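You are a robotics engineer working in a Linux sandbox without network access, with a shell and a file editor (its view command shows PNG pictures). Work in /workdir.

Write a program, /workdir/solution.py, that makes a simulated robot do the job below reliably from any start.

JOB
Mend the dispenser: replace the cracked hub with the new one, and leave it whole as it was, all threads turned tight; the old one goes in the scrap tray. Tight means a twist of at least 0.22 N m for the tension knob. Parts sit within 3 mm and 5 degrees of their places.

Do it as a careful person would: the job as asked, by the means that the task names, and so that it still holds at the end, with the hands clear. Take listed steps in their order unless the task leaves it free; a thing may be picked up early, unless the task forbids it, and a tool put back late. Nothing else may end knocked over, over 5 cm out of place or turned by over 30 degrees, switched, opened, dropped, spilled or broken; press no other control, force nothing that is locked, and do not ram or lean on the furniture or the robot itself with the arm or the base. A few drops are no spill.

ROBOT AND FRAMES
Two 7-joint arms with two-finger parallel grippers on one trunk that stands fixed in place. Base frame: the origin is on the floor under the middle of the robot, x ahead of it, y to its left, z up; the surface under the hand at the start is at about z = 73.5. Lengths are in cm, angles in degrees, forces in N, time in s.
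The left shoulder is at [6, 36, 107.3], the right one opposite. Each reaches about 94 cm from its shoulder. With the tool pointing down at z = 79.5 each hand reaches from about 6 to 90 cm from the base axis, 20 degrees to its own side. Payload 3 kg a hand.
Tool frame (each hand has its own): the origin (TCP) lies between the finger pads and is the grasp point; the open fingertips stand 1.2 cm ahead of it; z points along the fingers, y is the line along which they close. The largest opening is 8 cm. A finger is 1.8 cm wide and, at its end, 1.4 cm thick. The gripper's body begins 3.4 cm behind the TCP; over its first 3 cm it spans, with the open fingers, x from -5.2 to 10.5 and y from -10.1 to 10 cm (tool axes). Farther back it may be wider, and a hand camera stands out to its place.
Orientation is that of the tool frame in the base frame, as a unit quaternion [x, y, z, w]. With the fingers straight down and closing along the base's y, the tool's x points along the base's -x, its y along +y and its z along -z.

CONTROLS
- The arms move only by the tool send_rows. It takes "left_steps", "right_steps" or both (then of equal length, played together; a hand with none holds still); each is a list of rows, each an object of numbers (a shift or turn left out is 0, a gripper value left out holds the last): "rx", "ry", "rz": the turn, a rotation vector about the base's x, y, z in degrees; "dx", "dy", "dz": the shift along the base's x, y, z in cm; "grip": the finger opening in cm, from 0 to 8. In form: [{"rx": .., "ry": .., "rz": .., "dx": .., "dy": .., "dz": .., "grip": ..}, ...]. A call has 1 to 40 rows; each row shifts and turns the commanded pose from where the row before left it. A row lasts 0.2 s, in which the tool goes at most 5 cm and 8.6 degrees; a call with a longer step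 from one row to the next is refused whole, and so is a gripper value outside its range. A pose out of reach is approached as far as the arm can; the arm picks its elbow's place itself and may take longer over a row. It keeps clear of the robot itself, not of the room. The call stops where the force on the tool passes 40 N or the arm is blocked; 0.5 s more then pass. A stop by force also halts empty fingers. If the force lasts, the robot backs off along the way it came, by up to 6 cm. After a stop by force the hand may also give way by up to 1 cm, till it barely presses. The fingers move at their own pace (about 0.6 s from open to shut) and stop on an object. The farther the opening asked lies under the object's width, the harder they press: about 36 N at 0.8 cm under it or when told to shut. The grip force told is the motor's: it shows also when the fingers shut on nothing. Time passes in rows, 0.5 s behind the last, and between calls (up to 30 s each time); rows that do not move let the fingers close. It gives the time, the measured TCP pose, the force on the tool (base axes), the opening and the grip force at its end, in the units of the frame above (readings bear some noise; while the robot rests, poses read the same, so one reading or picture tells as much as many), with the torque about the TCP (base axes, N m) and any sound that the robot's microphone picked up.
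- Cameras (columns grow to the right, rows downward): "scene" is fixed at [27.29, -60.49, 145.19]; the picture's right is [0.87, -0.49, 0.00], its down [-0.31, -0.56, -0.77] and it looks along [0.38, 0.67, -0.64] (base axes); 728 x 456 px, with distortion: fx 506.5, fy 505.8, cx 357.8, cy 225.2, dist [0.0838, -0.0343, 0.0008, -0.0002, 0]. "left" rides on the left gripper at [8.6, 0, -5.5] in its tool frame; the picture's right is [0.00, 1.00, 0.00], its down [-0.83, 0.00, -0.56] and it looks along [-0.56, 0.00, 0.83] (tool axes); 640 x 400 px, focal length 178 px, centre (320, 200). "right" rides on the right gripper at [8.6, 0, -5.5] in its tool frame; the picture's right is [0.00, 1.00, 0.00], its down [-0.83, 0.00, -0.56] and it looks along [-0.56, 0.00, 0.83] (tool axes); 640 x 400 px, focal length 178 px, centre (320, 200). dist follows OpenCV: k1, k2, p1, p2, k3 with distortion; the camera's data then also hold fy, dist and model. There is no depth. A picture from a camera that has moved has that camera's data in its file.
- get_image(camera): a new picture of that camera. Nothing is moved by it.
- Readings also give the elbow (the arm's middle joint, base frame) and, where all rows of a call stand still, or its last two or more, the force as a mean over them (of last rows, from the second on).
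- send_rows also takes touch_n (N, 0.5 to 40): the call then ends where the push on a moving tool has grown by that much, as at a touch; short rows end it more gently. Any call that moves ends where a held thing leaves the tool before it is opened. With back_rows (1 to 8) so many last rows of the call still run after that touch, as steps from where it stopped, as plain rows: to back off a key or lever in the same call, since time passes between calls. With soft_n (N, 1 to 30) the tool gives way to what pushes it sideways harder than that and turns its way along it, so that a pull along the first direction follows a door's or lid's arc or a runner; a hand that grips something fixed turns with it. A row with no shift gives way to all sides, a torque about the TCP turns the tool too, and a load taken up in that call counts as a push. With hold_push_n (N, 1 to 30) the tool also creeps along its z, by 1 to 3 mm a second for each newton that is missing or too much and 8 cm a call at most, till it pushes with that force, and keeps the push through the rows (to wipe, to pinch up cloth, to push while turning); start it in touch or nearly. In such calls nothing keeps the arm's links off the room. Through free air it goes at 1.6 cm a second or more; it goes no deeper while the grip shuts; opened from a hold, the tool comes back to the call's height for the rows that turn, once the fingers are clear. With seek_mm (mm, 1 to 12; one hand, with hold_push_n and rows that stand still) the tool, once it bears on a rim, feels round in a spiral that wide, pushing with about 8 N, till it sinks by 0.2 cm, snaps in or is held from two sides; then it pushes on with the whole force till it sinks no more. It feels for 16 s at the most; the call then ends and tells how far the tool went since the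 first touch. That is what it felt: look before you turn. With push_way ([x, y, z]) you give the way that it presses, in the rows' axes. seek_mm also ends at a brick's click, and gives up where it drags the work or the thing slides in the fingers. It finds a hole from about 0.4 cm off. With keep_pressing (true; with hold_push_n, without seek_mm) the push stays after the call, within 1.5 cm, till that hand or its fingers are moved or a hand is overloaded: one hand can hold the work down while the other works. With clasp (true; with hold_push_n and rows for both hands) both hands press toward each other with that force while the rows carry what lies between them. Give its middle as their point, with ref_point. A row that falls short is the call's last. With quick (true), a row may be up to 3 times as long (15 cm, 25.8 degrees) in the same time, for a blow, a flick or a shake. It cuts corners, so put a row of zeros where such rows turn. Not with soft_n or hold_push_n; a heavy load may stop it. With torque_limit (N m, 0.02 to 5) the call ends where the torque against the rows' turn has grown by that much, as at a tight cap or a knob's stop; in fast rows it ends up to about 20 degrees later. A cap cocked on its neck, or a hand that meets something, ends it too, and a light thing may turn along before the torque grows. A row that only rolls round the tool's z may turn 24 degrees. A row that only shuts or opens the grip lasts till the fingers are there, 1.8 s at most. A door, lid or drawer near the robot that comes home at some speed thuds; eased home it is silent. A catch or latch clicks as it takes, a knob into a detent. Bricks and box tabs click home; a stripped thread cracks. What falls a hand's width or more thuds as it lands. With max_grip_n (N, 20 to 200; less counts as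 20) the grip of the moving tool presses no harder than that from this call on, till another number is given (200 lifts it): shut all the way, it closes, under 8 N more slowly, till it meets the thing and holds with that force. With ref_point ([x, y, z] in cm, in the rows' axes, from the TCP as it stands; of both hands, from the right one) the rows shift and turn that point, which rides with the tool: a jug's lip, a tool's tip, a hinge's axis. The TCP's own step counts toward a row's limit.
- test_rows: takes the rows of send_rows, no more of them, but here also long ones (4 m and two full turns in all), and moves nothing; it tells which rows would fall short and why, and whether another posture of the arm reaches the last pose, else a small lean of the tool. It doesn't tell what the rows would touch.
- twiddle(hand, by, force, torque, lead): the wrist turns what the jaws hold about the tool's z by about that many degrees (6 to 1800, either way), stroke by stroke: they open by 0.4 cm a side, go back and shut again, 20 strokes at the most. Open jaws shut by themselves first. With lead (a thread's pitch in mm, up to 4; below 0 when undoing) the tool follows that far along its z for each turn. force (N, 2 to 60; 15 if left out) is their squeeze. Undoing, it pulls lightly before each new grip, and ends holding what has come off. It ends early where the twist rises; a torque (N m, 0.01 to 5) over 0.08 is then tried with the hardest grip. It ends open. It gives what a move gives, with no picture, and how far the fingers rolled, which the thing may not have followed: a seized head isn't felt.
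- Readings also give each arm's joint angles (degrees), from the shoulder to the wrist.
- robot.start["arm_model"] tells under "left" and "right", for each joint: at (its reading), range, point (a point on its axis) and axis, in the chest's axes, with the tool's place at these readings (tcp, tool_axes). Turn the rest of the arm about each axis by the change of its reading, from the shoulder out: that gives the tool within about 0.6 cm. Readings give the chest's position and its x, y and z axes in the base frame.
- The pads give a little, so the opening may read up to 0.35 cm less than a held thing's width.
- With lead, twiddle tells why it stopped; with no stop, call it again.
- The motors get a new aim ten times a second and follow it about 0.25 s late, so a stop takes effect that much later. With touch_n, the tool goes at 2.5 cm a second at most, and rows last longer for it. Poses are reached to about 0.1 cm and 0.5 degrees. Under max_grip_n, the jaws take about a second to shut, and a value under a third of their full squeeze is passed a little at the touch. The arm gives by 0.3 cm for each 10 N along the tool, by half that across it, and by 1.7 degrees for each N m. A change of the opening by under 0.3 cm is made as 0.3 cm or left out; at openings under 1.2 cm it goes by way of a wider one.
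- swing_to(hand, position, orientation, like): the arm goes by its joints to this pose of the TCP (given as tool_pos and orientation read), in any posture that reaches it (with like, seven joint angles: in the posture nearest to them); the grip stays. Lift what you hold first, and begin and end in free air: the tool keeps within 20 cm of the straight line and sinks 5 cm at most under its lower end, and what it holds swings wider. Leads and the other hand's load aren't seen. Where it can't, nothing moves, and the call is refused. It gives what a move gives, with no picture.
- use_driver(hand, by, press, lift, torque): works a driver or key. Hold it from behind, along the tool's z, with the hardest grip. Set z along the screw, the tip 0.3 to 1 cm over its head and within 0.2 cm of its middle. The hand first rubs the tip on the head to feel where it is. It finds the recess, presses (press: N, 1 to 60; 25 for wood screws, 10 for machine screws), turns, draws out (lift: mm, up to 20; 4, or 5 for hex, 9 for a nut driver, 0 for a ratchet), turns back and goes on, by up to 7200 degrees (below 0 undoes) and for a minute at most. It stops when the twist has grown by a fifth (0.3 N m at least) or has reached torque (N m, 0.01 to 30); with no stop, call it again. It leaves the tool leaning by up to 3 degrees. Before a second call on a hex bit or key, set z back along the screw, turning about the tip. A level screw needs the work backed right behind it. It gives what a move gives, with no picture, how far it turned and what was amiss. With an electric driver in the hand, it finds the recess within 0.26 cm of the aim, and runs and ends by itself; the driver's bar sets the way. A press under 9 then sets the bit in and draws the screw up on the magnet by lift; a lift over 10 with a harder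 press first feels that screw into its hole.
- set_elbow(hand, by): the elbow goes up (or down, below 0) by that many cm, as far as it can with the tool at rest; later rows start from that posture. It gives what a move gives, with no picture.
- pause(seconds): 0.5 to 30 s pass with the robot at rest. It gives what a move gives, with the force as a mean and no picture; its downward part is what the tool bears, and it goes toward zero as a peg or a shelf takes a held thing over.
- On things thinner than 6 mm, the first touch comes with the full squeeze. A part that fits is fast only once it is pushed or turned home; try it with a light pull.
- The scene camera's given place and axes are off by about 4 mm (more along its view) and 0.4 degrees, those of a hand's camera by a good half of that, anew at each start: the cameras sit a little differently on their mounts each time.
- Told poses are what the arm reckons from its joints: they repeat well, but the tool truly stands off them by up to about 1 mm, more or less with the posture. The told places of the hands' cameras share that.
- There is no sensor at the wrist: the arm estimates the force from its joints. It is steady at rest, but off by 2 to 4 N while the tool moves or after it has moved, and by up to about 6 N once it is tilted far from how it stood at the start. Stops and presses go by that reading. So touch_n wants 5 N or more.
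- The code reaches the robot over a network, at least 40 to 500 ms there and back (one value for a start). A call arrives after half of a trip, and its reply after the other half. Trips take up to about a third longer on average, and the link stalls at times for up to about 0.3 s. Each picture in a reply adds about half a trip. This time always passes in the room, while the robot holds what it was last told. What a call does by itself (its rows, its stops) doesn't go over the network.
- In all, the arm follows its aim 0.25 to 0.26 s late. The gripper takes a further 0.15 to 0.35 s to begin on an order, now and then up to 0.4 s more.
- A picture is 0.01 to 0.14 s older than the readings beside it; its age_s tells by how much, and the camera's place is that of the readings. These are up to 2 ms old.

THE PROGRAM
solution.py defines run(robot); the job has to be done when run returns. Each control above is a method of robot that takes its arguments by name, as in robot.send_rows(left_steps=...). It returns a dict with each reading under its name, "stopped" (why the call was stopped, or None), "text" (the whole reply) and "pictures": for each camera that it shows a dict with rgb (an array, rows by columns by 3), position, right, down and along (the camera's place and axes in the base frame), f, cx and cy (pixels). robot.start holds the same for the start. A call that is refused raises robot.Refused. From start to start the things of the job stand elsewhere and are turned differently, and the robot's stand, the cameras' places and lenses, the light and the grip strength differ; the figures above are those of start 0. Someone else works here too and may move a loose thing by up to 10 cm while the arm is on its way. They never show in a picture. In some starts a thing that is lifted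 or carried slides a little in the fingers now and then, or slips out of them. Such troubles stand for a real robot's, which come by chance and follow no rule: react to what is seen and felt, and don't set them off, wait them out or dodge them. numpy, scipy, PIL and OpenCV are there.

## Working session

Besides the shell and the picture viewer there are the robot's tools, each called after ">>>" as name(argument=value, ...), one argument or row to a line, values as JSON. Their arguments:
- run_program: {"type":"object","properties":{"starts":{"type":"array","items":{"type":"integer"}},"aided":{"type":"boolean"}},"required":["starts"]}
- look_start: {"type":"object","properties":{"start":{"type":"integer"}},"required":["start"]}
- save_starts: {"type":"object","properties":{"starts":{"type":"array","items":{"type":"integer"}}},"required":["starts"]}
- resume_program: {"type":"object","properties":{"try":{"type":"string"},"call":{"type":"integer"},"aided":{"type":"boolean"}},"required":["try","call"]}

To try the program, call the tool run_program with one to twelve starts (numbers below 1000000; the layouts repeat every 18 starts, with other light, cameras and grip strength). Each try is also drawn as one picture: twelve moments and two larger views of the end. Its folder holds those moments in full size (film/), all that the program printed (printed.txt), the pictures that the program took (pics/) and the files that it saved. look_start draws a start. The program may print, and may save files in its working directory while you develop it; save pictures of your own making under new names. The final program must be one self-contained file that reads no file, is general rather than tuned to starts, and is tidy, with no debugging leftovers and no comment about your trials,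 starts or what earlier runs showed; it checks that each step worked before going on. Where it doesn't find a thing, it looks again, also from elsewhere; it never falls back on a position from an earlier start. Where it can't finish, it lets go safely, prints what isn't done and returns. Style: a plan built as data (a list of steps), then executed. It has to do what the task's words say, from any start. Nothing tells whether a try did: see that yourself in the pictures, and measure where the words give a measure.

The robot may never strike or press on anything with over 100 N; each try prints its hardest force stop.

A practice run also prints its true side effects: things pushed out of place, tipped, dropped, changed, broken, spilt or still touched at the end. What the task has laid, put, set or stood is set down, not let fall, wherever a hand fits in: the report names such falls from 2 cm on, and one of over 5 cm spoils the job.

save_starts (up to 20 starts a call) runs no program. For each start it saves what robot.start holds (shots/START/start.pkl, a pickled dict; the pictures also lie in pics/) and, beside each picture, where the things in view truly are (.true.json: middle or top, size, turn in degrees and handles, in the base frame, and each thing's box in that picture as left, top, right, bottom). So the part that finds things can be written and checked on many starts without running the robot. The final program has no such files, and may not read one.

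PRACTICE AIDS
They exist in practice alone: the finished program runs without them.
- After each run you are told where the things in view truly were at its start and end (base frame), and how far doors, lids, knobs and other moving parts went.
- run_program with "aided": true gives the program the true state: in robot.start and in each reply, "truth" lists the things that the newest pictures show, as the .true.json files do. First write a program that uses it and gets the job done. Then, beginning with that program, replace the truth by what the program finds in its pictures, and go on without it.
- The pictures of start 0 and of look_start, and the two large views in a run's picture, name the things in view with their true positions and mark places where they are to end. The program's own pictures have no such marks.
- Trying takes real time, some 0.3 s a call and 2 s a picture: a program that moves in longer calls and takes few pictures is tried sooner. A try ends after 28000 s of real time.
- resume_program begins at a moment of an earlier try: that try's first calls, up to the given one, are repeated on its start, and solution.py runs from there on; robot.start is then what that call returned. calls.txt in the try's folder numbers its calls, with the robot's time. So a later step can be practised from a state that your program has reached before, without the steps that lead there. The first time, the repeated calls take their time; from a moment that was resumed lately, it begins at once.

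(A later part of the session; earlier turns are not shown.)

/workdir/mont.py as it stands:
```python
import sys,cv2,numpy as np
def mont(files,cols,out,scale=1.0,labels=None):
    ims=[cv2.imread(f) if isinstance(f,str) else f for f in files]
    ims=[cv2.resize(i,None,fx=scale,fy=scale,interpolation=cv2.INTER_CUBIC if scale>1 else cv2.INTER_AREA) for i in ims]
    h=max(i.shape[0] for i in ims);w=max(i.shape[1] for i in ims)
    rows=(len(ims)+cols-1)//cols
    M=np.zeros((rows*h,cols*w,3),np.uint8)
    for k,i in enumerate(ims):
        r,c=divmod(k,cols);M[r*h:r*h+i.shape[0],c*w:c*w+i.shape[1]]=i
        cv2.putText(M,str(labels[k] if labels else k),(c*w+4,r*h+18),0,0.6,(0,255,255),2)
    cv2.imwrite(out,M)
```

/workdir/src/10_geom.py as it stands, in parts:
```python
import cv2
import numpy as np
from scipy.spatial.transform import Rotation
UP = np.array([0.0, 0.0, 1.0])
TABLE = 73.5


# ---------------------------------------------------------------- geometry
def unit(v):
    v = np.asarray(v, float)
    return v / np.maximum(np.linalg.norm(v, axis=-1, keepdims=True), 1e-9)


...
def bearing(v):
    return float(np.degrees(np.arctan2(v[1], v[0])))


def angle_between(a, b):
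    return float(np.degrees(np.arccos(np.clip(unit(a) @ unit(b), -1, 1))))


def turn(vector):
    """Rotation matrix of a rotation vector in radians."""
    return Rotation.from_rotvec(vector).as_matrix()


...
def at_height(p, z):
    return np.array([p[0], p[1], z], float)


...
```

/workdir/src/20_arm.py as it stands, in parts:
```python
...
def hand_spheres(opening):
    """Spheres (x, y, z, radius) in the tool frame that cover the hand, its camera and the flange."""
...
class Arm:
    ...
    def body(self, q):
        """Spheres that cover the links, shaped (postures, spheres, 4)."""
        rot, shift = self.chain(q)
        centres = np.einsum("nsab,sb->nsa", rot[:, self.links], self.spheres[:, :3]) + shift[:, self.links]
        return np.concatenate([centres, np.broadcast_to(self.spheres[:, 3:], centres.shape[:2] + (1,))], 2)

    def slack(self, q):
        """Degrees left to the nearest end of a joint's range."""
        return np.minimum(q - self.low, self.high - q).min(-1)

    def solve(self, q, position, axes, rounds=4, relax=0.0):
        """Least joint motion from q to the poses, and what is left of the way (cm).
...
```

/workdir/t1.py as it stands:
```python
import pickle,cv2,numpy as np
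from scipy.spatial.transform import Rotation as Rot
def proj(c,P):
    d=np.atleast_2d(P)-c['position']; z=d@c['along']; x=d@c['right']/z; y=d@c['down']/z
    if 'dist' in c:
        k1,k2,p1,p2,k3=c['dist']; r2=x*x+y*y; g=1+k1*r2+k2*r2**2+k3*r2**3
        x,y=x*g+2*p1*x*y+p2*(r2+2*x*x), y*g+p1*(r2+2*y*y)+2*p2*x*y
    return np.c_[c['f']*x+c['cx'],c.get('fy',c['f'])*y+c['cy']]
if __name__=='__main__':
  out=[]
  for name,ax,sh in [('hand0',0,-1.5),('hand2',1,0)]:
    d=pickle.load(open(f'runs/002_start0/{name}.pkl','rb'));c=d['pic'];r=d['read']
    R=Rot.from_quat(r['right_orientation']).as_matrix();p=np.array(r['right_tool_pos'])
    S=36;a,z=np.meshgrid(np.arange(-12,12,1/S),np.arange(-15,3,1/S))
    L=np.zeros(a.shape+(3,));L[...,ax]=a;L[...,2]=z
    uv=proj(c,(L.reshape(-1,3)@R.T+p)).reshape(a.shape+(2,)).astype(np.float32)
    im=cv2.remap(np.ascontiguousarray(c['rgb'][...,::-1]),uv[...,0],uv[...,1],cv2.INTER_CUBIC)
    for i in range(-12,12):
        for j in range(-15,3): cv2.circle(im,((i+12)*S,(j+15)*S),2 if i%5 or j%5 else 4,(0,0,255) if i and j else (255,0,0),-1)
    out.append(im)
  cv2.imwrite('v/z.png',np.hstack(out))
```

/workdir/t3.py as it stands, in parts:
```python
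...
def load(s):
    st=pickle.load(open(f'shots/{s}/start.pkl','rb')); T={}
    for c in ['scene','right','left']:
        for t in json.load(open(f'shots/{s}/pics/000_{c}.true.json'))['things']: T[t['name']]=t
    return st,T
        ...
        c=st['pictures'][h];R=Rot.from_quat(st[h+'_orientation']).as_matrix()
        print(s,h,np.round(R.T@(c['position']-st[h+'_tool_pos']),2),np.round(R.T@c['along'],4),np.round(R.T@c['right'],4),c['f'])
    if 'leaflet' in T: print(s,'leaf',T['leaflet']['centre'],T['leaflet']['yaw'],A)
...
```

View /workdir/v/z.png

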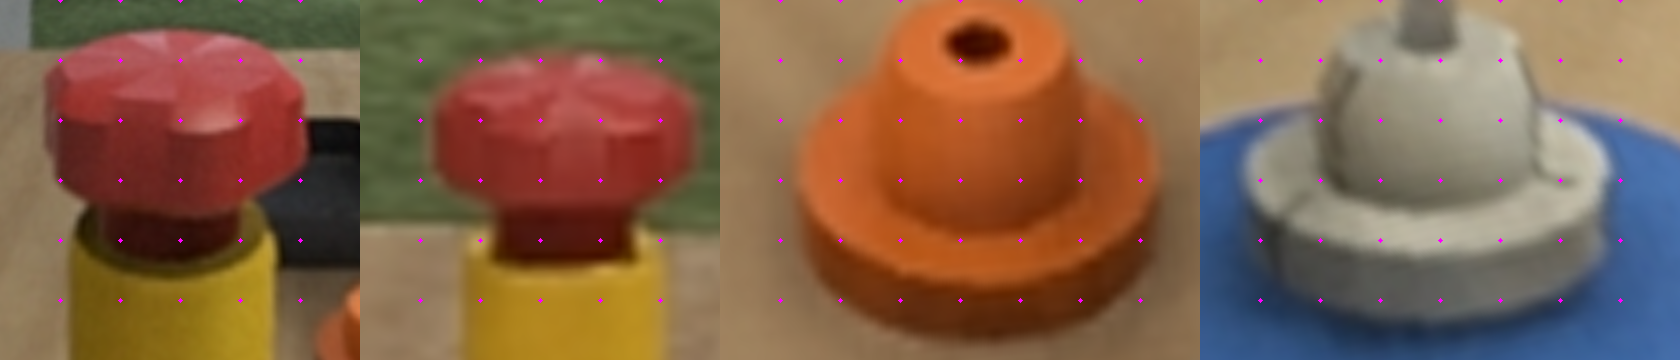

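```bash
cd /workdir; cat > src/30_things.py <<'E'
# ---------------------------------------------------------------- the things

def lathe(*profile):
    """Points on a convex turned piece, from (radius, height) pairs."""
    a = np.linspace(0, 2 * np.pi, 56, endpoint=False)
    return np.vstack([np.column_stack([r * np.cos(a), r * np.sin(a), np.full(a.size, z)]) for r, z in profile])


def rounded_box(length, width, height, radius):
    points = lathe((radius, 0), (radius, height))
    points[:, :2] += np.sign(points[:, :2]) * (np.array([length, width]) / 2 - radius)
    return points


class Thing:
    """A thing of known shape. Its origin is the middle of its underside, its z its axis as assembled.

    pieces: convex point sets that make up what is seen of it; solids: cylinders (radius, bottom, top)
    that contain it; bore: radius of its hole; rests: the tilts at which it can lie on the table.
    """

    def __init__(self, name, colour, pieces, solids, bore=0.0, rests=(0,)):
        self.name, self.colour, self.pieces, self.solids = name, colour, pieces, solids
        self.bore, self.rests = bore, rests
        self.height = max(p[:, 2].max() for p in pieces)
        self.radius = max(np.hypot(p[:, 0], p[:, 1]).max() for p in pieces)
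        self.position, self.axes = None, np.eye(3)
        self.place = "table"

    @property
    def axis(self):
        return self.axes[:, 2]

    @property
    def middle(self):
        return self.point(self.height / 2)

    @property
    def tilt(self):
        return angle_between(self.axis, UP)

    def point(self, height):
        return self.position + self.axis * height

    def at(self, position, axes=None):
        """A copy at another pose."""
        other = copy.copy(self)
        other.position, other.axes = np.array(position, float), self.axes if axes is None else axes
        return other

    def resting(self, middle, tilt=0.0, azimuth=0.0, floor=TABLE):
        """A copy that lies on the floor under middle, its axis leaning by tilt towards azimuth."""
        axes = turn(UP * np.radians(azimuth)) @ turn([0, np.radians(tilt), 0])
        lowest = min((p @ axes[2]).min() for p in self.pieces)
        return self.at(at_height(middle - axes[:, 2] * self.height / 2, floor - lowest), axes)

    def adopt(self, other):
        self.position, self.axes = other.position, other.axes

    def surfaces(self):
        return [p @ self.axes.T + self.position for p in self.pieces]

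    def blockers(self):
        return self.surfaces()

    def spheres(self):
        """Spheres that cover it, for when it is carried."""
        out = []
        for radius, bottom, top in self.solids:
            levels = np.linspace(bottom + 0.4, top - 0.4, int((top - bottom) / 1.5) + 2)
            out.append(lathe(*[(radius - 0.4, z) for z in levels])[::7])
        centres = np.vstack(out) @ self.axes.T + self.position
        return np.column_stack([centres, np.full(len(centres), 0.5)])

    def distance(self, points):
        """Signed distance of points from it."""
        local = (points - self.position) @ self.axes
        across, along = np.hypot(local[..., 0], local[..., 1]), local[..., 2]
        return np.min([outside(across - r, np.abs(along - (a + b) / 2) - (b - a) / 2) for r, a, b in self.solids], 0)


def outside(*gaps):
    """Signed distance from a solid, from the signed distances to its sides."""
    gaps = np.array(gaps)
    return np.linalg.norm(np.maximum(gaps, 0), axis=0) + np.minimum(gaps.max(0), 0)


class Foot(Thing):
    ROD = lathe(*[(0.5, z) for z in np.linspace(1.2, ROD_TIP, 12)])[::4]

    def blockers(self):
        return self.surfaces() + [self.ROD @ self.axes.T + self.position]


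class Tray(Thing):
    HALF, FLOOR = np.array([7.0, 6.0]), 0.4

    def distance(self, points):
        local = (points - self.position) @ self.axes
        gaps = np.abs(local[..., :2]) - self.HALF
        wall = np.abs(outside(gaps[..., 0], gaps[..., 1]) + 0.2) - 0.2
        return outside(wall, local[..., 2] - self.height)

    def holds(self, thing, margin=0.0):
        return bool(np.all(np.abs((thing.middle - self.position) @ self.axes)[:2] < self.HALF - margin))


class Leaflet(Thing):
    """The leaning board. Its origin is the middle of its lower edge and its x points behind it."""
    HALF, LEAN, TOP, DEPTH = 21.0, 14.0, 26.3, 19.3

    def __init__(self):
        board = np.array([[k * self.LEAN, y, k * self.TOP] for k in np.linspace(0, 1, 8)
                          for y in np.linspace(-self.HALF, self.HALF, 10)])
        super().__init__("leaflet", "paper", [board], [])

    def distance(self, points):
        x, y, z = np.moveaxis((points - self.position) @ self.axes, -1, 0)
        front = (z * self.LEAN - x * self.TOP) / np.hypot(self.LEAN, self.TOP)
        return outside(np.maximum(np.maximum(front, z - self.TOP), x - self.DEPTH), np.abs(y) - self.HALF)

    def screens(self, eye, points):
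        """Whether the board stands between the eye and each of the points."""
        e, p = (eye - self.position) @ self.axes, (points - self.position) @ self.axes
        normal = np.array([-self.TOP, 0, self.LEAN])
        share = (e @ normal) / ((e - p) @ normal + 1e-9)
        hit = e + (p - e) * share[:, None]
        return (share > 0) & (share < 1) & (np.abs(hit[:, 1]) < self.HALF + 1) & (hit[:, 2] > -1) & (hit[:, 2] < self.TOP + 1)


def make_things():
    hub = [lathe((3, 0), (3, 1)), lathe((1.8, 1), (1.8, 2.2), (1.53, 3))]
    hub_solids = [(3, 0, 1), (1.8, 1, 3)]
    things = [
        Foot("foot", "blue", [lathe((6.5, 0), (6.5, 1.0), (6.35, 1.2))], [(6.5, 0, 1.2), (0.5, 0, ROD_TIP)]),
        Thing("cracked hub", "grey", hub, hub_solids, 0.58, (0, 121, 180)),
        Thing("new hub", "orange", hub, hub_solids, 0.58, (0, 121, 180)),
        Thing("roll", "green", [lathe((2.7, 0), (2.7, 7.6))], [(2.7, 0, 7.6)], 0.0, (0, 90)),
        Thing("plug", "black", [lathe((1.53, 0), (1.8, 0.8), (1.8, 2)), lathe((2.8, 2), (2.8, 3))],
              [(1.8, 0, 2), (2.8, 2, 3)], 0.58, (0, 58, 180)),
        Thing("grip", "yellow", [lathe((1.7, 0), (1.7, 7.5))], [(1.7, 0, 7.5)], 0.68, (0, 90)),
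        Thing("knob", "red", [lathe((1.2, 0), (1.2, 1.3)), lathe((1.95, 1.25), (2.1, 1.45), (2.1, 2.4), (1.75, 2.7))],
              [(1.2, 0, 1.3), (2.15, 1.2, 2.7)], 0.0, (0, 57, 180)),
        Tray("tray", "black", [rounded_box(14, 12, 3.5, 1.2)], []),
        Leaflet(),
    ]
    return {t.name: t for t in things}


E
cat > src/40_vision.py <<'E'
# ---------------------------------------------------------------- seeing

def ramp(x, low, high):
    return np.clip((x - low) / (high - low), 0, 1)


# How much a pixel is like each colour, from its log ratios red/green (u) and blue/green (v) and its
# log brightness (w), all taken against the wood of the table.
COLOURS = {
    "wood": lambda u, v, w: ramp(-np.abs(u), -0.16, -0.08) * ramp(-np.abs(v), -0.2, -0.1),
    "blue": lambda u, v, w: ramp(v - u, 0.6, 0.9) * ramp(-u, 0.15, 0.3),
    "green": lambda u, v, w: ramp(-u - v, 0.08, 0.24) * ramp(-u, 0.15, 0.28),
    "yellow": lambda u, v, w: ramp(-v - 1.5 * np.maximum(u - 0.1, 0), 0.3, 0.55) * ramp(u, -0.25, -0.12),
    "orange": lambda u, v, w: ramp(u, 0.12, 0.24) * ramp(-v - 0.2 * u, -0.22, -0.1) * ramp(u + 0.2 * v, 0.02, 0.12),
    "red": lambda u, v, w: ramp(u, 0.15, 0.35) * ramp(v, -0.2, -0.05),
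    "black": lambda u, v, w: ramp(-w, 0.35, 0.6) * ramp(v - u, 0.02, 0.15) * ramp(u - v, -0.9, -0.7),
    "grey": lambda u, v, w: ramp(v - u, 0.1, 0.2) * ramp(u - v, -0.8, -0.6) * ramp(u + v, -0.2, -0.1) * ramp(w, -0.7, -0.5),
    "paper": lambda u, v, w: ramp(v - u, 0.12, 0.24) * ramp(w, -0.45, -0.2),
}


class View:
    """A picture with its camera. The spheres are parts of the robot that may hide things."""

    def __init__(self, picture, camera, spheres, mount=np.zeros(6), fingers=np.zeros((0, 4))):
        self.camera, self.fingers = camera, fingers
        self.rgb = np.ascontiguousarray(picture["rgb"], np.float32)
        self.size = np.array(self.rgb.shape[1::-1])
        self.focal = np.array([picture["f"], picture.get("fy", picture["f"])])
        self.centre = np.array([picture["cx"], picture["cy"]])
        self.dist = np.array(picture.get("dist", np.zeros(5)), float)
        self.told = camera_pose(picture)
        self.remount(mount)
        self.spheres = spheres[np.linalg.norm(spheres[:, :3] - self.eye, axis=1) > spheres[:, 3] + 2]
        self.maps = {}
        log = np.log(cv2.GaussianBlur(self.rgb, (0, 0), 0.7) + 8)
        tone = np.dstack([log[..., 0] - log[..., 1], log[..., 2] - log[..., 1], log.mean(2)])
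        self.tone = tone - self._wood(tone)

    def remount(self, mount):
        """Shift and turn the camera against its told pose, in its own axes."""
        position, axes = self.told
        self.eye, self.axes = position + axes @ mount[:3], axes @ turn(mount[3:])

    def _wood(self, tone):
        grid = np.stack(np.meshgrid(np.arange(35.0, 100, 1.5), np.arange(-45.0, 60, 1.5), TABLE), -1).reshape(-1, 3)
        uv = self.project(grid)
        seen = self.sample(tone, uv[self.inside(uv)])
        wood = np.array([0.19, -0.33, 4.97], np.float32)
        for reach in (0.2, 0.12, 0.07):
            near = seen[np.linalg.norm(seen[:, :2] - wood[:2], axis=1) < reach]
            if len(near) > 30:
                wood = np.median(near, 0)
        return wood

    def like(self, colour):
        if colour not in self.maps:
            self.maps[colour] = COLOURS[colour](*np.moveaxis(self.tone, 2, 0)).astype(np.float32)
        return self.maps[colour]

    def depth(self, points):
        return (points - self.eye) @ self.axes[:, 2]

    def project(self, points):
        local = (points - self.eye) @ self.axes
        xy = local[..., :2] / np.maximum(local[..., 2:], 1e-3)
        if self.dist.any():
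            k1, k2, p1, p2, k3 = self.dist
            x, y = xy[..., 0], xy[..., 1]
            r2 = np.minimum(x * x + y * y, 1.2)
            gain = 1 + r2 * (k1 + r2 * (k2 + r2 * k3))
            xy = np.stack([x * gain + 2 * p1 * x * y + p2 * (r2 + 2 * x * x),
                           y * gain + 2 * p2 * x * y + p1 * (r2 + 2 * y * y)], -1)
        return np.where(local[..., 2:] > 0.3, xy * self.focal + self.centre, -9999.0)

    def hit(self, pixel, z):
        """Where the ray through a pixel comes down to height z, or None."""
        xy = cv2.undistortPoints(((pixel - self.centre) / self.focal).reshape(1, 1, 2), np.eye(3), self.dist).ravel()
        ray = self.axes @ [xy[0], xy[1], 1]
        reach = (z - self.eye[2]) / ray[2] if ray[2] < -0.05 else -1
        return self.eye + ray * reach if reach > 0 else None

    def inside(self, uv, margin=2):
        return np.all((uv > margin) & (uv < self.size - 1 - margin), -1)

    @staticmethod
    def sample(image, uv):
        """Values of an image at pixels of any shape (..., 2)."""
        flat = np.ascontiguousarray(uv, np.float32).reshape(-1, 2)
        padded = np.zeros((len(flat) // 256 + 1, 256, 2), np.float32)
        padded.reshape(-1, 2)[:len(flat)] = flat
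        out = cv2.remap(image, padded, None, cv2.INTER_LINEAR, borderMode=cv2.BORDER_REPLICATE)
        return out.reshape((-1,) + image.shape[2:])[:len(flat)].reshape(uv.shape[:-1] + image.shape[2:])

    def hull(self, points):
        """Corners of the outline of a convex piece, as points and as pixels."""
        points = points[self.depth(points) > 0.5]
        if len(points) < 3:
            return None
        uv = self.project(points)
        order = cv2.convexHull(uv.astype(np.float32), returnPoints=False).ravel()
        return (points[order], uv[order]) if len(order) > 2 else None

    def hidden(self, points, middle, others):
        """Which points, of a thing with that middle, lie outside the picture or behind something."""
        uv = self.project(points)
        out = ~self.inside(uv)
        rays, reach = unit(points - self.eye), np.linalg.norm(points - self.eye, axis=1)
        for spheres, limit in ((self.spheres, reach[:, None]), (self.fingers, np.inf)):
            to = spheres[:, :3] - self.eye
            along = rays @ to.T
            out |= ((along > 0) & (along < limit) & ((to * to).sum(1) - along ** 2 < spheres[:, 3] ** 2)).any(1)
        for other in others:
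            if isinstance(other, Leaflet):
                out |= other.screens(self.eye, points)
                continue
            for piece in other.blockers():
                if np.linalg.norm(piece.mean(0) - self.eye) < np.linalg.norm(middle - self.eye):
                    hull = self.hull(piece)
                    if hull is not None:
                        out |= beyond(hull[1], uv) < 1.5
        return out

    def outline(self, thing, count=72):
        """Points along a thing's outline, with their pixels, outward normals and their piece's middle pixel."""
        hulls = [h for h in map(self.hull, thing.surfaces()) if h is not None]
        found = [(np.zeros((0, 3)),) + (np.zeros((0, 2)),) * 3]
        for hull in hulls:
            points, uv = (np.vstack([a, a[:1]]) for a in hull)
            edges = np.diff(uv, axis=0)
            lengths = np.linalg.norm(edges, axis=1) + 1e-9
            ends = np.cumsum(lengths)
            marks = (np.arange(count) + 0.5) / count * ends[-1]
            k = np.searchsorted(ends, marks)
            spots = points[k + 1] + (points[k] - points[k + 1]) * ((ends[k] - marks) / lengths[k])[:, None]
            pixels, middle = self.project(spots), (uv.min(0) + uv.max(0)) / 2
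            normals = unit(edges[k, ::-1] * [1, -1])
            keep = np.ones(count, bool)
            for other in hulls:
                if other is not hull:
                    keep &= beyond(other[1], pixels) > 0.5
            found.append((spots[keep], pixels[keep], normals[keep], np.tile(middle, (keep.sum(), 1))))
        return [np.vstack(column) for column in zip(*found)]

    def match(self, thing, others):
        """How well a thing at its pose matches the picture (1 at best), and how much this view counts."""
        points, uv, normals, middles = self.outline(thing, 36)
        if len(points) < 8:
            return 0.0, 0.0
        seen = ~self.hidden(points, thing.middle, others)
        width = self.focal[0] * 2 * thing.radius / max(self.depth(thing.middle), 1)
        if seen.mean() < 0.3 or width < 7:
            return 0.0, 0.0
        like, uv, normals, middles = self.like(thing.colour), uv[seen], normals[seen], middles[seen]
        within = self.sample(like, np.array([middles + (uv - middles) * k for k in (0.55, 0.8)])).mean()
        around = self.sample(like, uv + normals * (2 + 0.1 * width)).mean()
        return float(within - around), float(seen.mean() ** 2 * min(width / 25, 2))

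    def edges(self, thing, others, reach, with_bore=False):
        """Edges near a thing's outline: its points, their normals, the edge pixels and their weights."""
        points, uv, normals, _ = self.outline(thing)
        is_bore = np.zeros(len(points), bool)
        if with_bore and thing.bore and thing.axis @ unit(self.eye - thing.point(thing.height)) > 0.3:
            rim = lathe((thing.bore, thing.height))[::2] @ thing.axes.T + thing.position
            pixels = self.project(rim)
            across = unit((np.roll(pixels, 1, 0) - np.roll(pixels, -1, 0))[:, ::-1] * [1, -1])
            across *= np.sign(((pixels.mean(0) - pixels) * across).sum(1))[:, None]
            points, uv, normals = np.vstack([points, rim]), np.vstack([uv, pixels]), np.vstack([normals, across])
            is_bore = np.r_[is_bore, np.ones(len(rim), bool)]
        keep = ~self.hidden(points, thing.middle, others)
        points, uv, normals, is_bore = points[keep], uv[keep], normals[keep], is_bore[keep]
        steps = np.arange(-reach - 3, reach + 3.1, 0.5)
        lines = uv[:, None] + normals[:, None] * steps[:, None]
        colour, like = self.sample(self.rgb, lines), self.sample(self.like(thing.colour), lines)
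        face = colour[is_bore, :3].mean(1, keepdims=True)
        change = np.linalg.norm(colour[is_bore] - face, axis=2) / (np.linalg.norm(face, axis=2) + 30)
        like[is_bore] = np.minimum.accumulate(1 - ramp(change, 0.05, 0.17), axis=1)
        spots = np.arange(6, len(steps) - 6)
        drop = sum(like[:, spots - k] - like[:, spots + k] for k in (2, 3, 4, 5)) / 4
        slope = np.linalg.norm(colour[:, spots + 1] - colour[:, spots - 1], axis=2)
        best = np.argmax(np.maximum(drop, 0) * np.sqrt(slope) * np.exp(-0.5 * (steps[spots] / reach) ** 2), 1)
        rows = np.arange(len(points))
        window = colour[rows[:, None], spots[best, None] + np.arange(-4, 5)]
        gain = np.maximum(np.einsum("nkc,nc->nk", np.diff(window, axis=1), window[:, -1] - window[:, 0]), 0) ** 2
        offset = steps[spots[best]] + (gain @ np.arange(-1.75, 1.8, 0.5)) / (gain.sum(1) + 1e-9)
        return points, normals, uv + normals * offset[:, None], ramp(drop[rows, best], 0.15, 0.55)

    def misfit(self, points, normals, pixels):
        """Pixels by which the edges lie beyond the points, and the gradient of that for a shift of each point."""
        uv = self.project(points)
        gradient = np.stack([((self.project(points + d) - uv) * normals).sum(1) for d in np.eye(3) * 0.01], 1) * 100
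        return ((pixels - uv) * normals).sum(1), gradient

    def blobs(self, thing):
        """Where the thing's middle would be for each patch of its colour that has about its size."""
        mask = cv2.morphologyEx((self.like(thing.colour) > 0.5).astype(np.uint8), cv2.MORPH_OPEN, np.ones((2, 2), np.uint8))
        count, _, stats, centres = cv2.connectedComponentsWithStats(mask)
        out = []
        for k in np.flatnonzero(stats[:, 4] > 12):
            point = self.hit(centres[k] - 0.5, TABLE + min(thing.height / 2, thing.radius)) if k else None
            if point is not None:
                area = stats[k, 4] * (self.depth(point) / self.focal[0]) ** 2
                if 0.2 < area / (thing.radius * (2.4 * thing.radius + 1.2 * thing.height)) < 4:
                    out.append(point)
        return out


def camera_pose(picture):
    axes = np.column_stack([picture["right"], picture["down"], picture["along"]])
    return np.array(picture["position"], float), Rotation.from_matrix(axes).as_matrix()


def beyond(corners, uv):
    """About how many pixels each of uv lies outside a convex outline (below 0 inside)."""
    normals = unit((np.roll(corners, -1, 0) - corners)[:, ::-1] * [1, -1])
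    return (uv @ normals.T - (corners * normals).sum(1)).max(1)


def match(thing, views, others):
    """The match of a thing over several views, and how much they count together."""
    scores, weights = np.array([v.match(thing, others) for v in views]).T
    return float(scores @ weights / (weights.sum() + 1e-9)), float(weights.sum())


def fit(thing, views, others, slack, play=2.0, pivot=None, with_bore=False):
    """A copy of the thing, moved so that its outline lies on the edges in the views, and the share that does.

    slack: how far it may be expected to be shifted along (cm) and turned about (degrees) the base axes;
    play: how far off (cm) its outline may be at first; pivot: the height on its axis about which it turns.
    """
    spread = np.r_[slack[:3], np.radians(slack[3:]), 0.3] + 1e-5
    moved, share = np.zeros(7), 0.0
    for share_of_play in (1, 1, 0.6, 0.35, 0.2, 0.1, 0, 0):
        centre = thing.point(thing.height / 2 if pivot is None else pivot)
        normal, right, good, count = np.diag(spread ** -2), -moved / spread ** 2, 0.0, 1e-9
        for view in views:
            reach = int(np.clip(share_of_play * play * view.focal[0] / max(view.depth(centre), 3), 2, 30))
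            points, normals, pixels, weights = view.edges(thing, others, reach, with_bore and reach < 9)
            if len(points) < 6:
                continue
            miss, gradient = view.misfit(points, normals, pixels)
            miss -= moved[6]
            rows = np.column_stack([gradient, np.cross(points - centre, gradient), np.ones(len(miss))])
            good, count = good + np.sum((weights > 0.3) & (np.abs(miss) < 1.5)), count + len(miss)
            weights = weights / (1 + (miss / (0.35 * reach)) ** 2) * (0.2 if view.camera == "scene" else 1)
            normal, right = normal + (rows.T * weights) @ rows, right + (rows.T * weights) @ miss
        step = np.linalg.solve(normal, right)
        moved, share = moved + step, good / count
        spin = turn(step[3:6])
        thing = thing.at(centre + step[:3] + spin @ (thing.position - centre), spin @ thing.axes)
    return thing, share


def settle(thing, views, others, play=2.0):
    """Fit a thing that stands or lies on a level surface."""
    yaw = 25 if isinstance(thing, (Tray, Leaflet)) or 10 < thing.tilt < 170 else 0
    return fit(thing, views, others, (3, 3, 0, 0, 0, yaw), play)[0]


def fit_mount(things, views, others, mount):
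    """The shift and turn of a hand camera on its mount with which its views agree on where the things stand."""
    things, mount = list(things), mount.copy()
    spread = np.r_[[0.25] * 3, np.radians([0.3] * 3), [0.04] * 3 * len(views), [1, 1, 0.3] * len(things)]
    state = np.r_[mount, np.zeros(len(spread) - 6)]
    for reach in (6, 4, 3, 2, 2):
        normal, right = np.diag(spread ** -2), -state / spread ** 2
        for i, view in enumerate(views):
            view.remount(state[:6])
            stray = slice(6 + 3 * i, 9 + 3 * i)
            view.eye = view.eye + state[stray]
            for k, thing in enumerate(things):
                own = 6 + 3 * len(views) + 3 * k
                thing = thing.at(thing.position + [state[own], state[own + 1], 0])
                points, normals, pixels, weights = view.edges(thing, [o for o in others if o.name != thing.name], reach)
                miss, gradient = view.misfit(points, normals, pixels)
                miss -= state[own + 2]
                rows = np.zeros((len(miss), len(state)))
                rows[:, :3], rows[:, stray] = -gradient @ view.axes, -gradient
                rows[:, 3:6] = -np.cross(points - view.eye, gradient) @ view.axes
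                rows[:, own:own + 2], rows[:, own + 2] = gradient[:, :2], 1
                weights = weights / (1 + (miss / (0.3 * reach)) ** 2)
                normal, right = normal + (rows.T * weights) @ rows, right + (rows.T * weights) @ miss
        state = state + np.linalg.solve(normal, right)
    for view in views:
        view.remount(state[:6])
    return state[:6]


def find_leaflet(leaflet, views):
    """The leaflet where the views show paper inside its edges, wood in front and its blue disc, or None."""
    def on_board(across, up):
        return np.column_stack([np.multiply(up, leaflet.LEAN), across, np.multiply(up, leaflet.TOP)])

    span, rise = np.linspace(-20, 20, 14), np.linspace(0.03, 0.4, 4)
    probes = [("paper", on_board(np.tile(span, 3), np.repeat([0.025, 0.45, 0.86], 14)), 1.0),
              ("paper", on_board(np.repeat([-20.2, 20.2], 4), np.tile(rise, 2)), 0.5),
              ("wood", np.array([[x, y, 0] for x in (-1.2, -3) for y in span]), 1.0),
              ("wood", np.array([[x, y, 0] for x in (0, 2) for y in (-22.5, 22.5)]), 0.5),
              ("blue", on_board([-15.2, -15.2, -11.8, -18.6], [0.09, 0.33, 0.21, 0.21]), 0.7)]

    def score(poses):
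        cos, sin = np.cos(np.radians(poses[:, 2:])), np.sin(np.radians(poses[:, 2:]))
        total = np.zeros(len(poses))
        for colour, (x, y, z), weight in ((c, p.T, w) for c, p, w in probes):
            points = np.stack([poses[:, :1] + cos * x - sin * y, poses[:, 1:2] + sin * x + cos * y, 0 * cos + z + TABLE], -1)
            for view in views:
                uv = view.project(points)
                total += weight * (view.sample(view.like(colour), uv) * view.inside(uv)).mean(1)
        return total / len(views) / sum(p[2] for p in probes)

    def grid(*axes):
        return np.stack(np.meshgrid(*axes), -1).reshape(-1, 3)

    poses = grid(np.arange(50.0, 115, 2), np.arange(-50.0, 60, 3), np.arange(-30.0, 31, 6))
    for size in (1.0, 0.4):
        scores = np.concatenate([score(chunk) for chunk in np.array_split(poses, len(poses) // 4000 + 1)])
        around = grid(*[np.arange(-2, 3) * size * k for k in (1, 1.3, 2.5)])
        poses = (poses[np.argsort(-scores)[:8], None] + around).reshape(-1, 3)
    scores = score(poses)
    x, y, yaw = poses[np.argmax(scores)]
    return leaflet.at([x, y, TABLE], turn(UP * np.radians(yaw))) if scores.max() > 0.35 else None


def find(thing, views, others):
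    """The thing lying anywhere on the table in any of its resting poses, or None."""
    spots = []
    for view in views:
        for spot in view.blobs(thing):
            screened = any(isinstance(o, Leaflet) and o.screens(view.eye, spot[None])[0] for o in others)
            if 25 < spot[0] < 125 and abs(spot[1]) < 85 and not screened and all(np.linalg.norm(spot - s) > 1.5 for s in spots):
                spots.append(spot)
    guesses = []
    for spot in spots:
        poses = [thing.resting(spot, tilt, azimuth) for tilt in thing.rests for azimuth in azimuths_of(thing, tilt)]
        scores = [match(p, views, others) for p in poses[:1] + poses[1::4]]
        if max(s for s, _ in scores) > 0.15:
            guesses.append((max(s * min(w, 1) for s, w in scores), poses))
    guesses.sort(key=lambda g: -g[0])
    fitted = [best_pose(poses, views, others) for _, poses in guesses[:3]]
    fitted = [f for f in fitted if f[1] > 0.5]
    return max(fitted, key=lambda f: f[1])[0] if fitted else None


def azimuths_of(thing, tilt):
    if isinstance(thing, Tray) or tilt == 90:
        return range(0, 180, 30)
    return [0] if tilt in (0, 180) else range(0, 360, 30)


def best_pose(poses, views, others):
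    """Of several poses of a thing, the one that fits the views best, and its match."""
    poses = sorted(poses, key=lambda p: -match(p, views, others)[0])
    level = [p for p in poses[3:] if not 10 < p.tilt < 170 and not isinstance(p, Tray)]
    results = []
    for pose in poses[:3] + level:
        pose = settle(pose, views, others)
        score, weight = match(pose, views, others)
        share = fit(pose, views, others, np.zeros(6), 0)[1]
        results.append((score + share + 0.08 * (pose.tilt < 10), pose, score * min(1, weight / 0.4)))
    return max(results, key=lambda r: r[0])[1:]


E
python3 - <<'E'
s=open('/workdir/src/10_geom.py').read()
s=s.replace("import cv2\n","import copy\n\nimport cv2\n").replace("TABLE = 73.5\n","TABLE = 73.5\nROD_TIP = 19.6\n")
open('/workdir/src/10_geom.py','w').write(s)
E
cat > dev.py <<'E'
import pickle,json,time,glob,sys
exec(''.join(open(f).read() for f in sorted(glob.glob('/workdir/src/[1-4]*.py'))))
from t3 import load
def views_of(st):
    S=[]
    for h in('left','right'):
        a=Arm(st['arm_model'][h],np.array(st['chest position']),st['chest axes']); q=st[h+'_joint angles']
        p,R=a.pose(q);H=hand_spheres(8);H[:,:3]=H[:,:3]@R[0].T+p[0]; S+= [a.body(q)[0],H]
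    return [View(p,c,np.vstack(S)) for c,p in st['pictures'].items()]
def draw(view,things,others=()):
    im=np.ascontiguousarray(view.rgb[...,::-1].astype(np.uint8))
    for t in things:
        if t is None: continue
        P,uv,n,_=view.outline(t,200 if t.radius>6 else 60)
        for u in uv[view.inside(uv)]: im[int(round(u[1])),int(round(u[0]))]=(255,0,255)
    return im
E
cat > t5.py <<'E'
from dev import *
from mont import mont
ims=[]
for s in eval(sys.argv[1]):
    st,T=load(s); t0=time.time(); V=views_of(st); X=make_things()
    L=find_leaflet(X['leaflet'],V); t1=time.time(); O=[L] if L else []
    out=f'{s} L '+(str(L.position[:2].round(1))+' %.0f'%bearing(L.axes[:,0]) if L else 'None'); F=[L]
    if 'leaflet' in T: out+=str((T['leaflet']['centre'][:2],T['leaflet']['yaw']+90))
    for n,k in [('foot','dispenser foot'),('new hub','hub'),('tray','scrap tray')]:
        f=find(X[n],V,O); F.append(f)
        if f is None: out+=f' | {n} NONE'; continue
        tr=T[k]['centre'] if k in T else T['scrap']['top']
        out+=f' | {n} {np.round(f.middle[:2]-tr[:2],1)} t{f.tilt:.0f} m{match(f,V,O)[0]:.2f}'
        if n=='tray': out+=' yaw %.0f'%((bearing(f.axes[:,0])-T['scrap']['yaw']+90)%180-90)
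    print(out,'%.1f %.1f'%(t1-t0,time.time()-t1))
    if len(ims)<6: ims+=[draw(v,F) for v in V]
mont(ims,3,'v/z.png',0.9)
E
python3 t5.py "[2,17,28]+list(range(18))"
```

```text
2 L [79.  23.7] -6([88.7, 22.7], -6.0) | foot [-0.2  0. ] t0 m0.73 | new hub [-0.1 -0.1] t0 m0.87 | tray [-0.2 -0.1] t0 m0.91 yaw -0 0.9 1.9
17 L [80.4  7.5] -4([90.2, 7.3], -4.0) | foot [-0.3 -0.2] t0 m0.70 | new hub [-0.3 -0.2] t0 m0.92 | tray [-0.3 -0.1] t0 m0.79 yaw -0 0.7 1.9
28 L [80.   2.3] -4([89.1, 0.8], -4.0) | foot [-0.3  0.3] t0 m0.70 | new hub [-0.3  0.3] t0 m0.80 | tray [-0.2  0.3] t0 m0.92 yaw 0 0.6 1.2
0 L [82.4  8.2] 3 | foot [-0.1 -0.4] t0 m0.73 | new hub [-0.2 -0.4] t0 m1.00 | tray [-0.2  0. ] t0 m0.98 yaw -0 1.1 2.9
1 L [87.8 11.3] -2 | foot [-0.3 -0. ] t0 m0.71 | new hub [-0.3  0.2] t0 m0.93 | tray [-0.2  0.1] t0 m0.98 yaw 1 0.6 2.2
2 L [79.  23.7] -6([88.7, 22.7], -6.0) | foot [-0.2  0. ] t0 m0.73 | new hub [-0.1 -0.1] t0 m0.87 | tray [-0.2 -0.1] t0 m0.91 yaw -0 0.7 1.5
3 L [93.4 11.3] -7 | foot [ 0.1 -0.2] t0 m0.67 | new hub [ 0.  -0.2] t0 m0.87 | tray [ 0.2 -0.3] t0 m0.98 yaw -2 0.5 1.5
4 L [82.6 20.7] -5 | foot [ 0.  -0.2] t0 m0.74 | new hub [-0.1 -0.2] t0 m0.92 | tray [ 0.1 -0.1] t0 m0.83 yaw -1 0.6 2.0
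5 L [97.8  8.3] 2 | foot [0. 0.] t0 m0.71 | new hub [-0.1 -0. ] t0 m0.93 | tray [ 0.1 -0.2] t0 m1.00 yaw -0 0.9 1.2
6 L [88.  12.2] 7 | foot [ 0.  -0.1] t0 m0.74 | new hub [-0.   0.1] t0 m1.00 | tray [ 0.2 -0.1] t0 m0.99 yaw -1 0.9 1.9
7 L [92.   8.8] -16 | foot [ 0.1 -0.1] t0 m0.70 | new hub [-0.1 -0.2] t0 m0.68 | tray [ 0.  -0.2] t0 m0.86 yaw -0 1.0 2.2
8 L [94.  13.4] 5 | foot [-0.3  0.3] t0 m0.75 | new hub [-0.4  0.3] t0 m0.97 | tray [-0.1  0.2] t0 m0.97 yaw 1 0.6 1.6
9 L [92.6 17.3] 8 | foot [-0.1 -0.2] t0 m0.74 | new hub [-0.1 -0.3] t0 m1.00 | tray [-0.1 -0.3] t0 m0.97 yaw 1 0.5 1.2
10 L [79.6  1. ] -3 | foot [-0.1 -0.2] t0 m0.73 | new hub [-0.2  0. ] t0 m0.90 | tray [-0.1  0. ] t0 m0.98 yaw -1 0.6 2.9
11 L [92.4  1.8] 12 | foot [-0.3 -0.3] t0 m0.72 | new hub [-0.4 -0.2] t0 m0.89 | tray [-0.3 -0.2] t0 m0.96 yaw -0 0.5 1.7
12 L [94. 10.] 2 | foot [-0.   0.3] t0 m0.73 | new hub [-0.2 -0.1] t0 m0.90 | tray [0.1 0. ] t0 m0.98 yaw 0 0.5 1.3
13 L [95.  -3.7] -2 | foot [-0.5 -0.5] t0 m0.68 | new hub [-0.5 -0.6] t0 m0.69 | tray [-0.2 -0.8] t0 m0.97 yaw -1 0.6 1.7
14 L [86.4 35.7] -6 | foot [-0.2 -0.1] t0 m0.72 | new hub [-0.5 -0.1] t0 m0.93 | tray [-0.4 -0.1] t0 m0.90 yaw -3 0.7 1.6
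15 L [89.4 22.8] 22 | foot [-0.2  0.2] t0 m0.73 | new hub [-0.2  0.1] t0 m1.00 | tray [ 0.  -0.3] t0 m0.99 yaw -0 0.5 1.7
16 L [80. 37.] 4 | foot [ 0.  -0.3] t0 m0.73 | new hub [-0.  -0.2] t0 m1.00 | tray [-0.  -0.3] t0 m0.92 yaw 0 0.5 1.5
17 L [80.4  7.5] -4([90.2, 7.3], -4.0) | foot [-0.3 -0.2] t0 m0.70 | new hub [-0.3 -0.2] t0 m0.92 | tray [-0.3 -0.1] t0 m0.79 yaw -0 0.5 1.8
```

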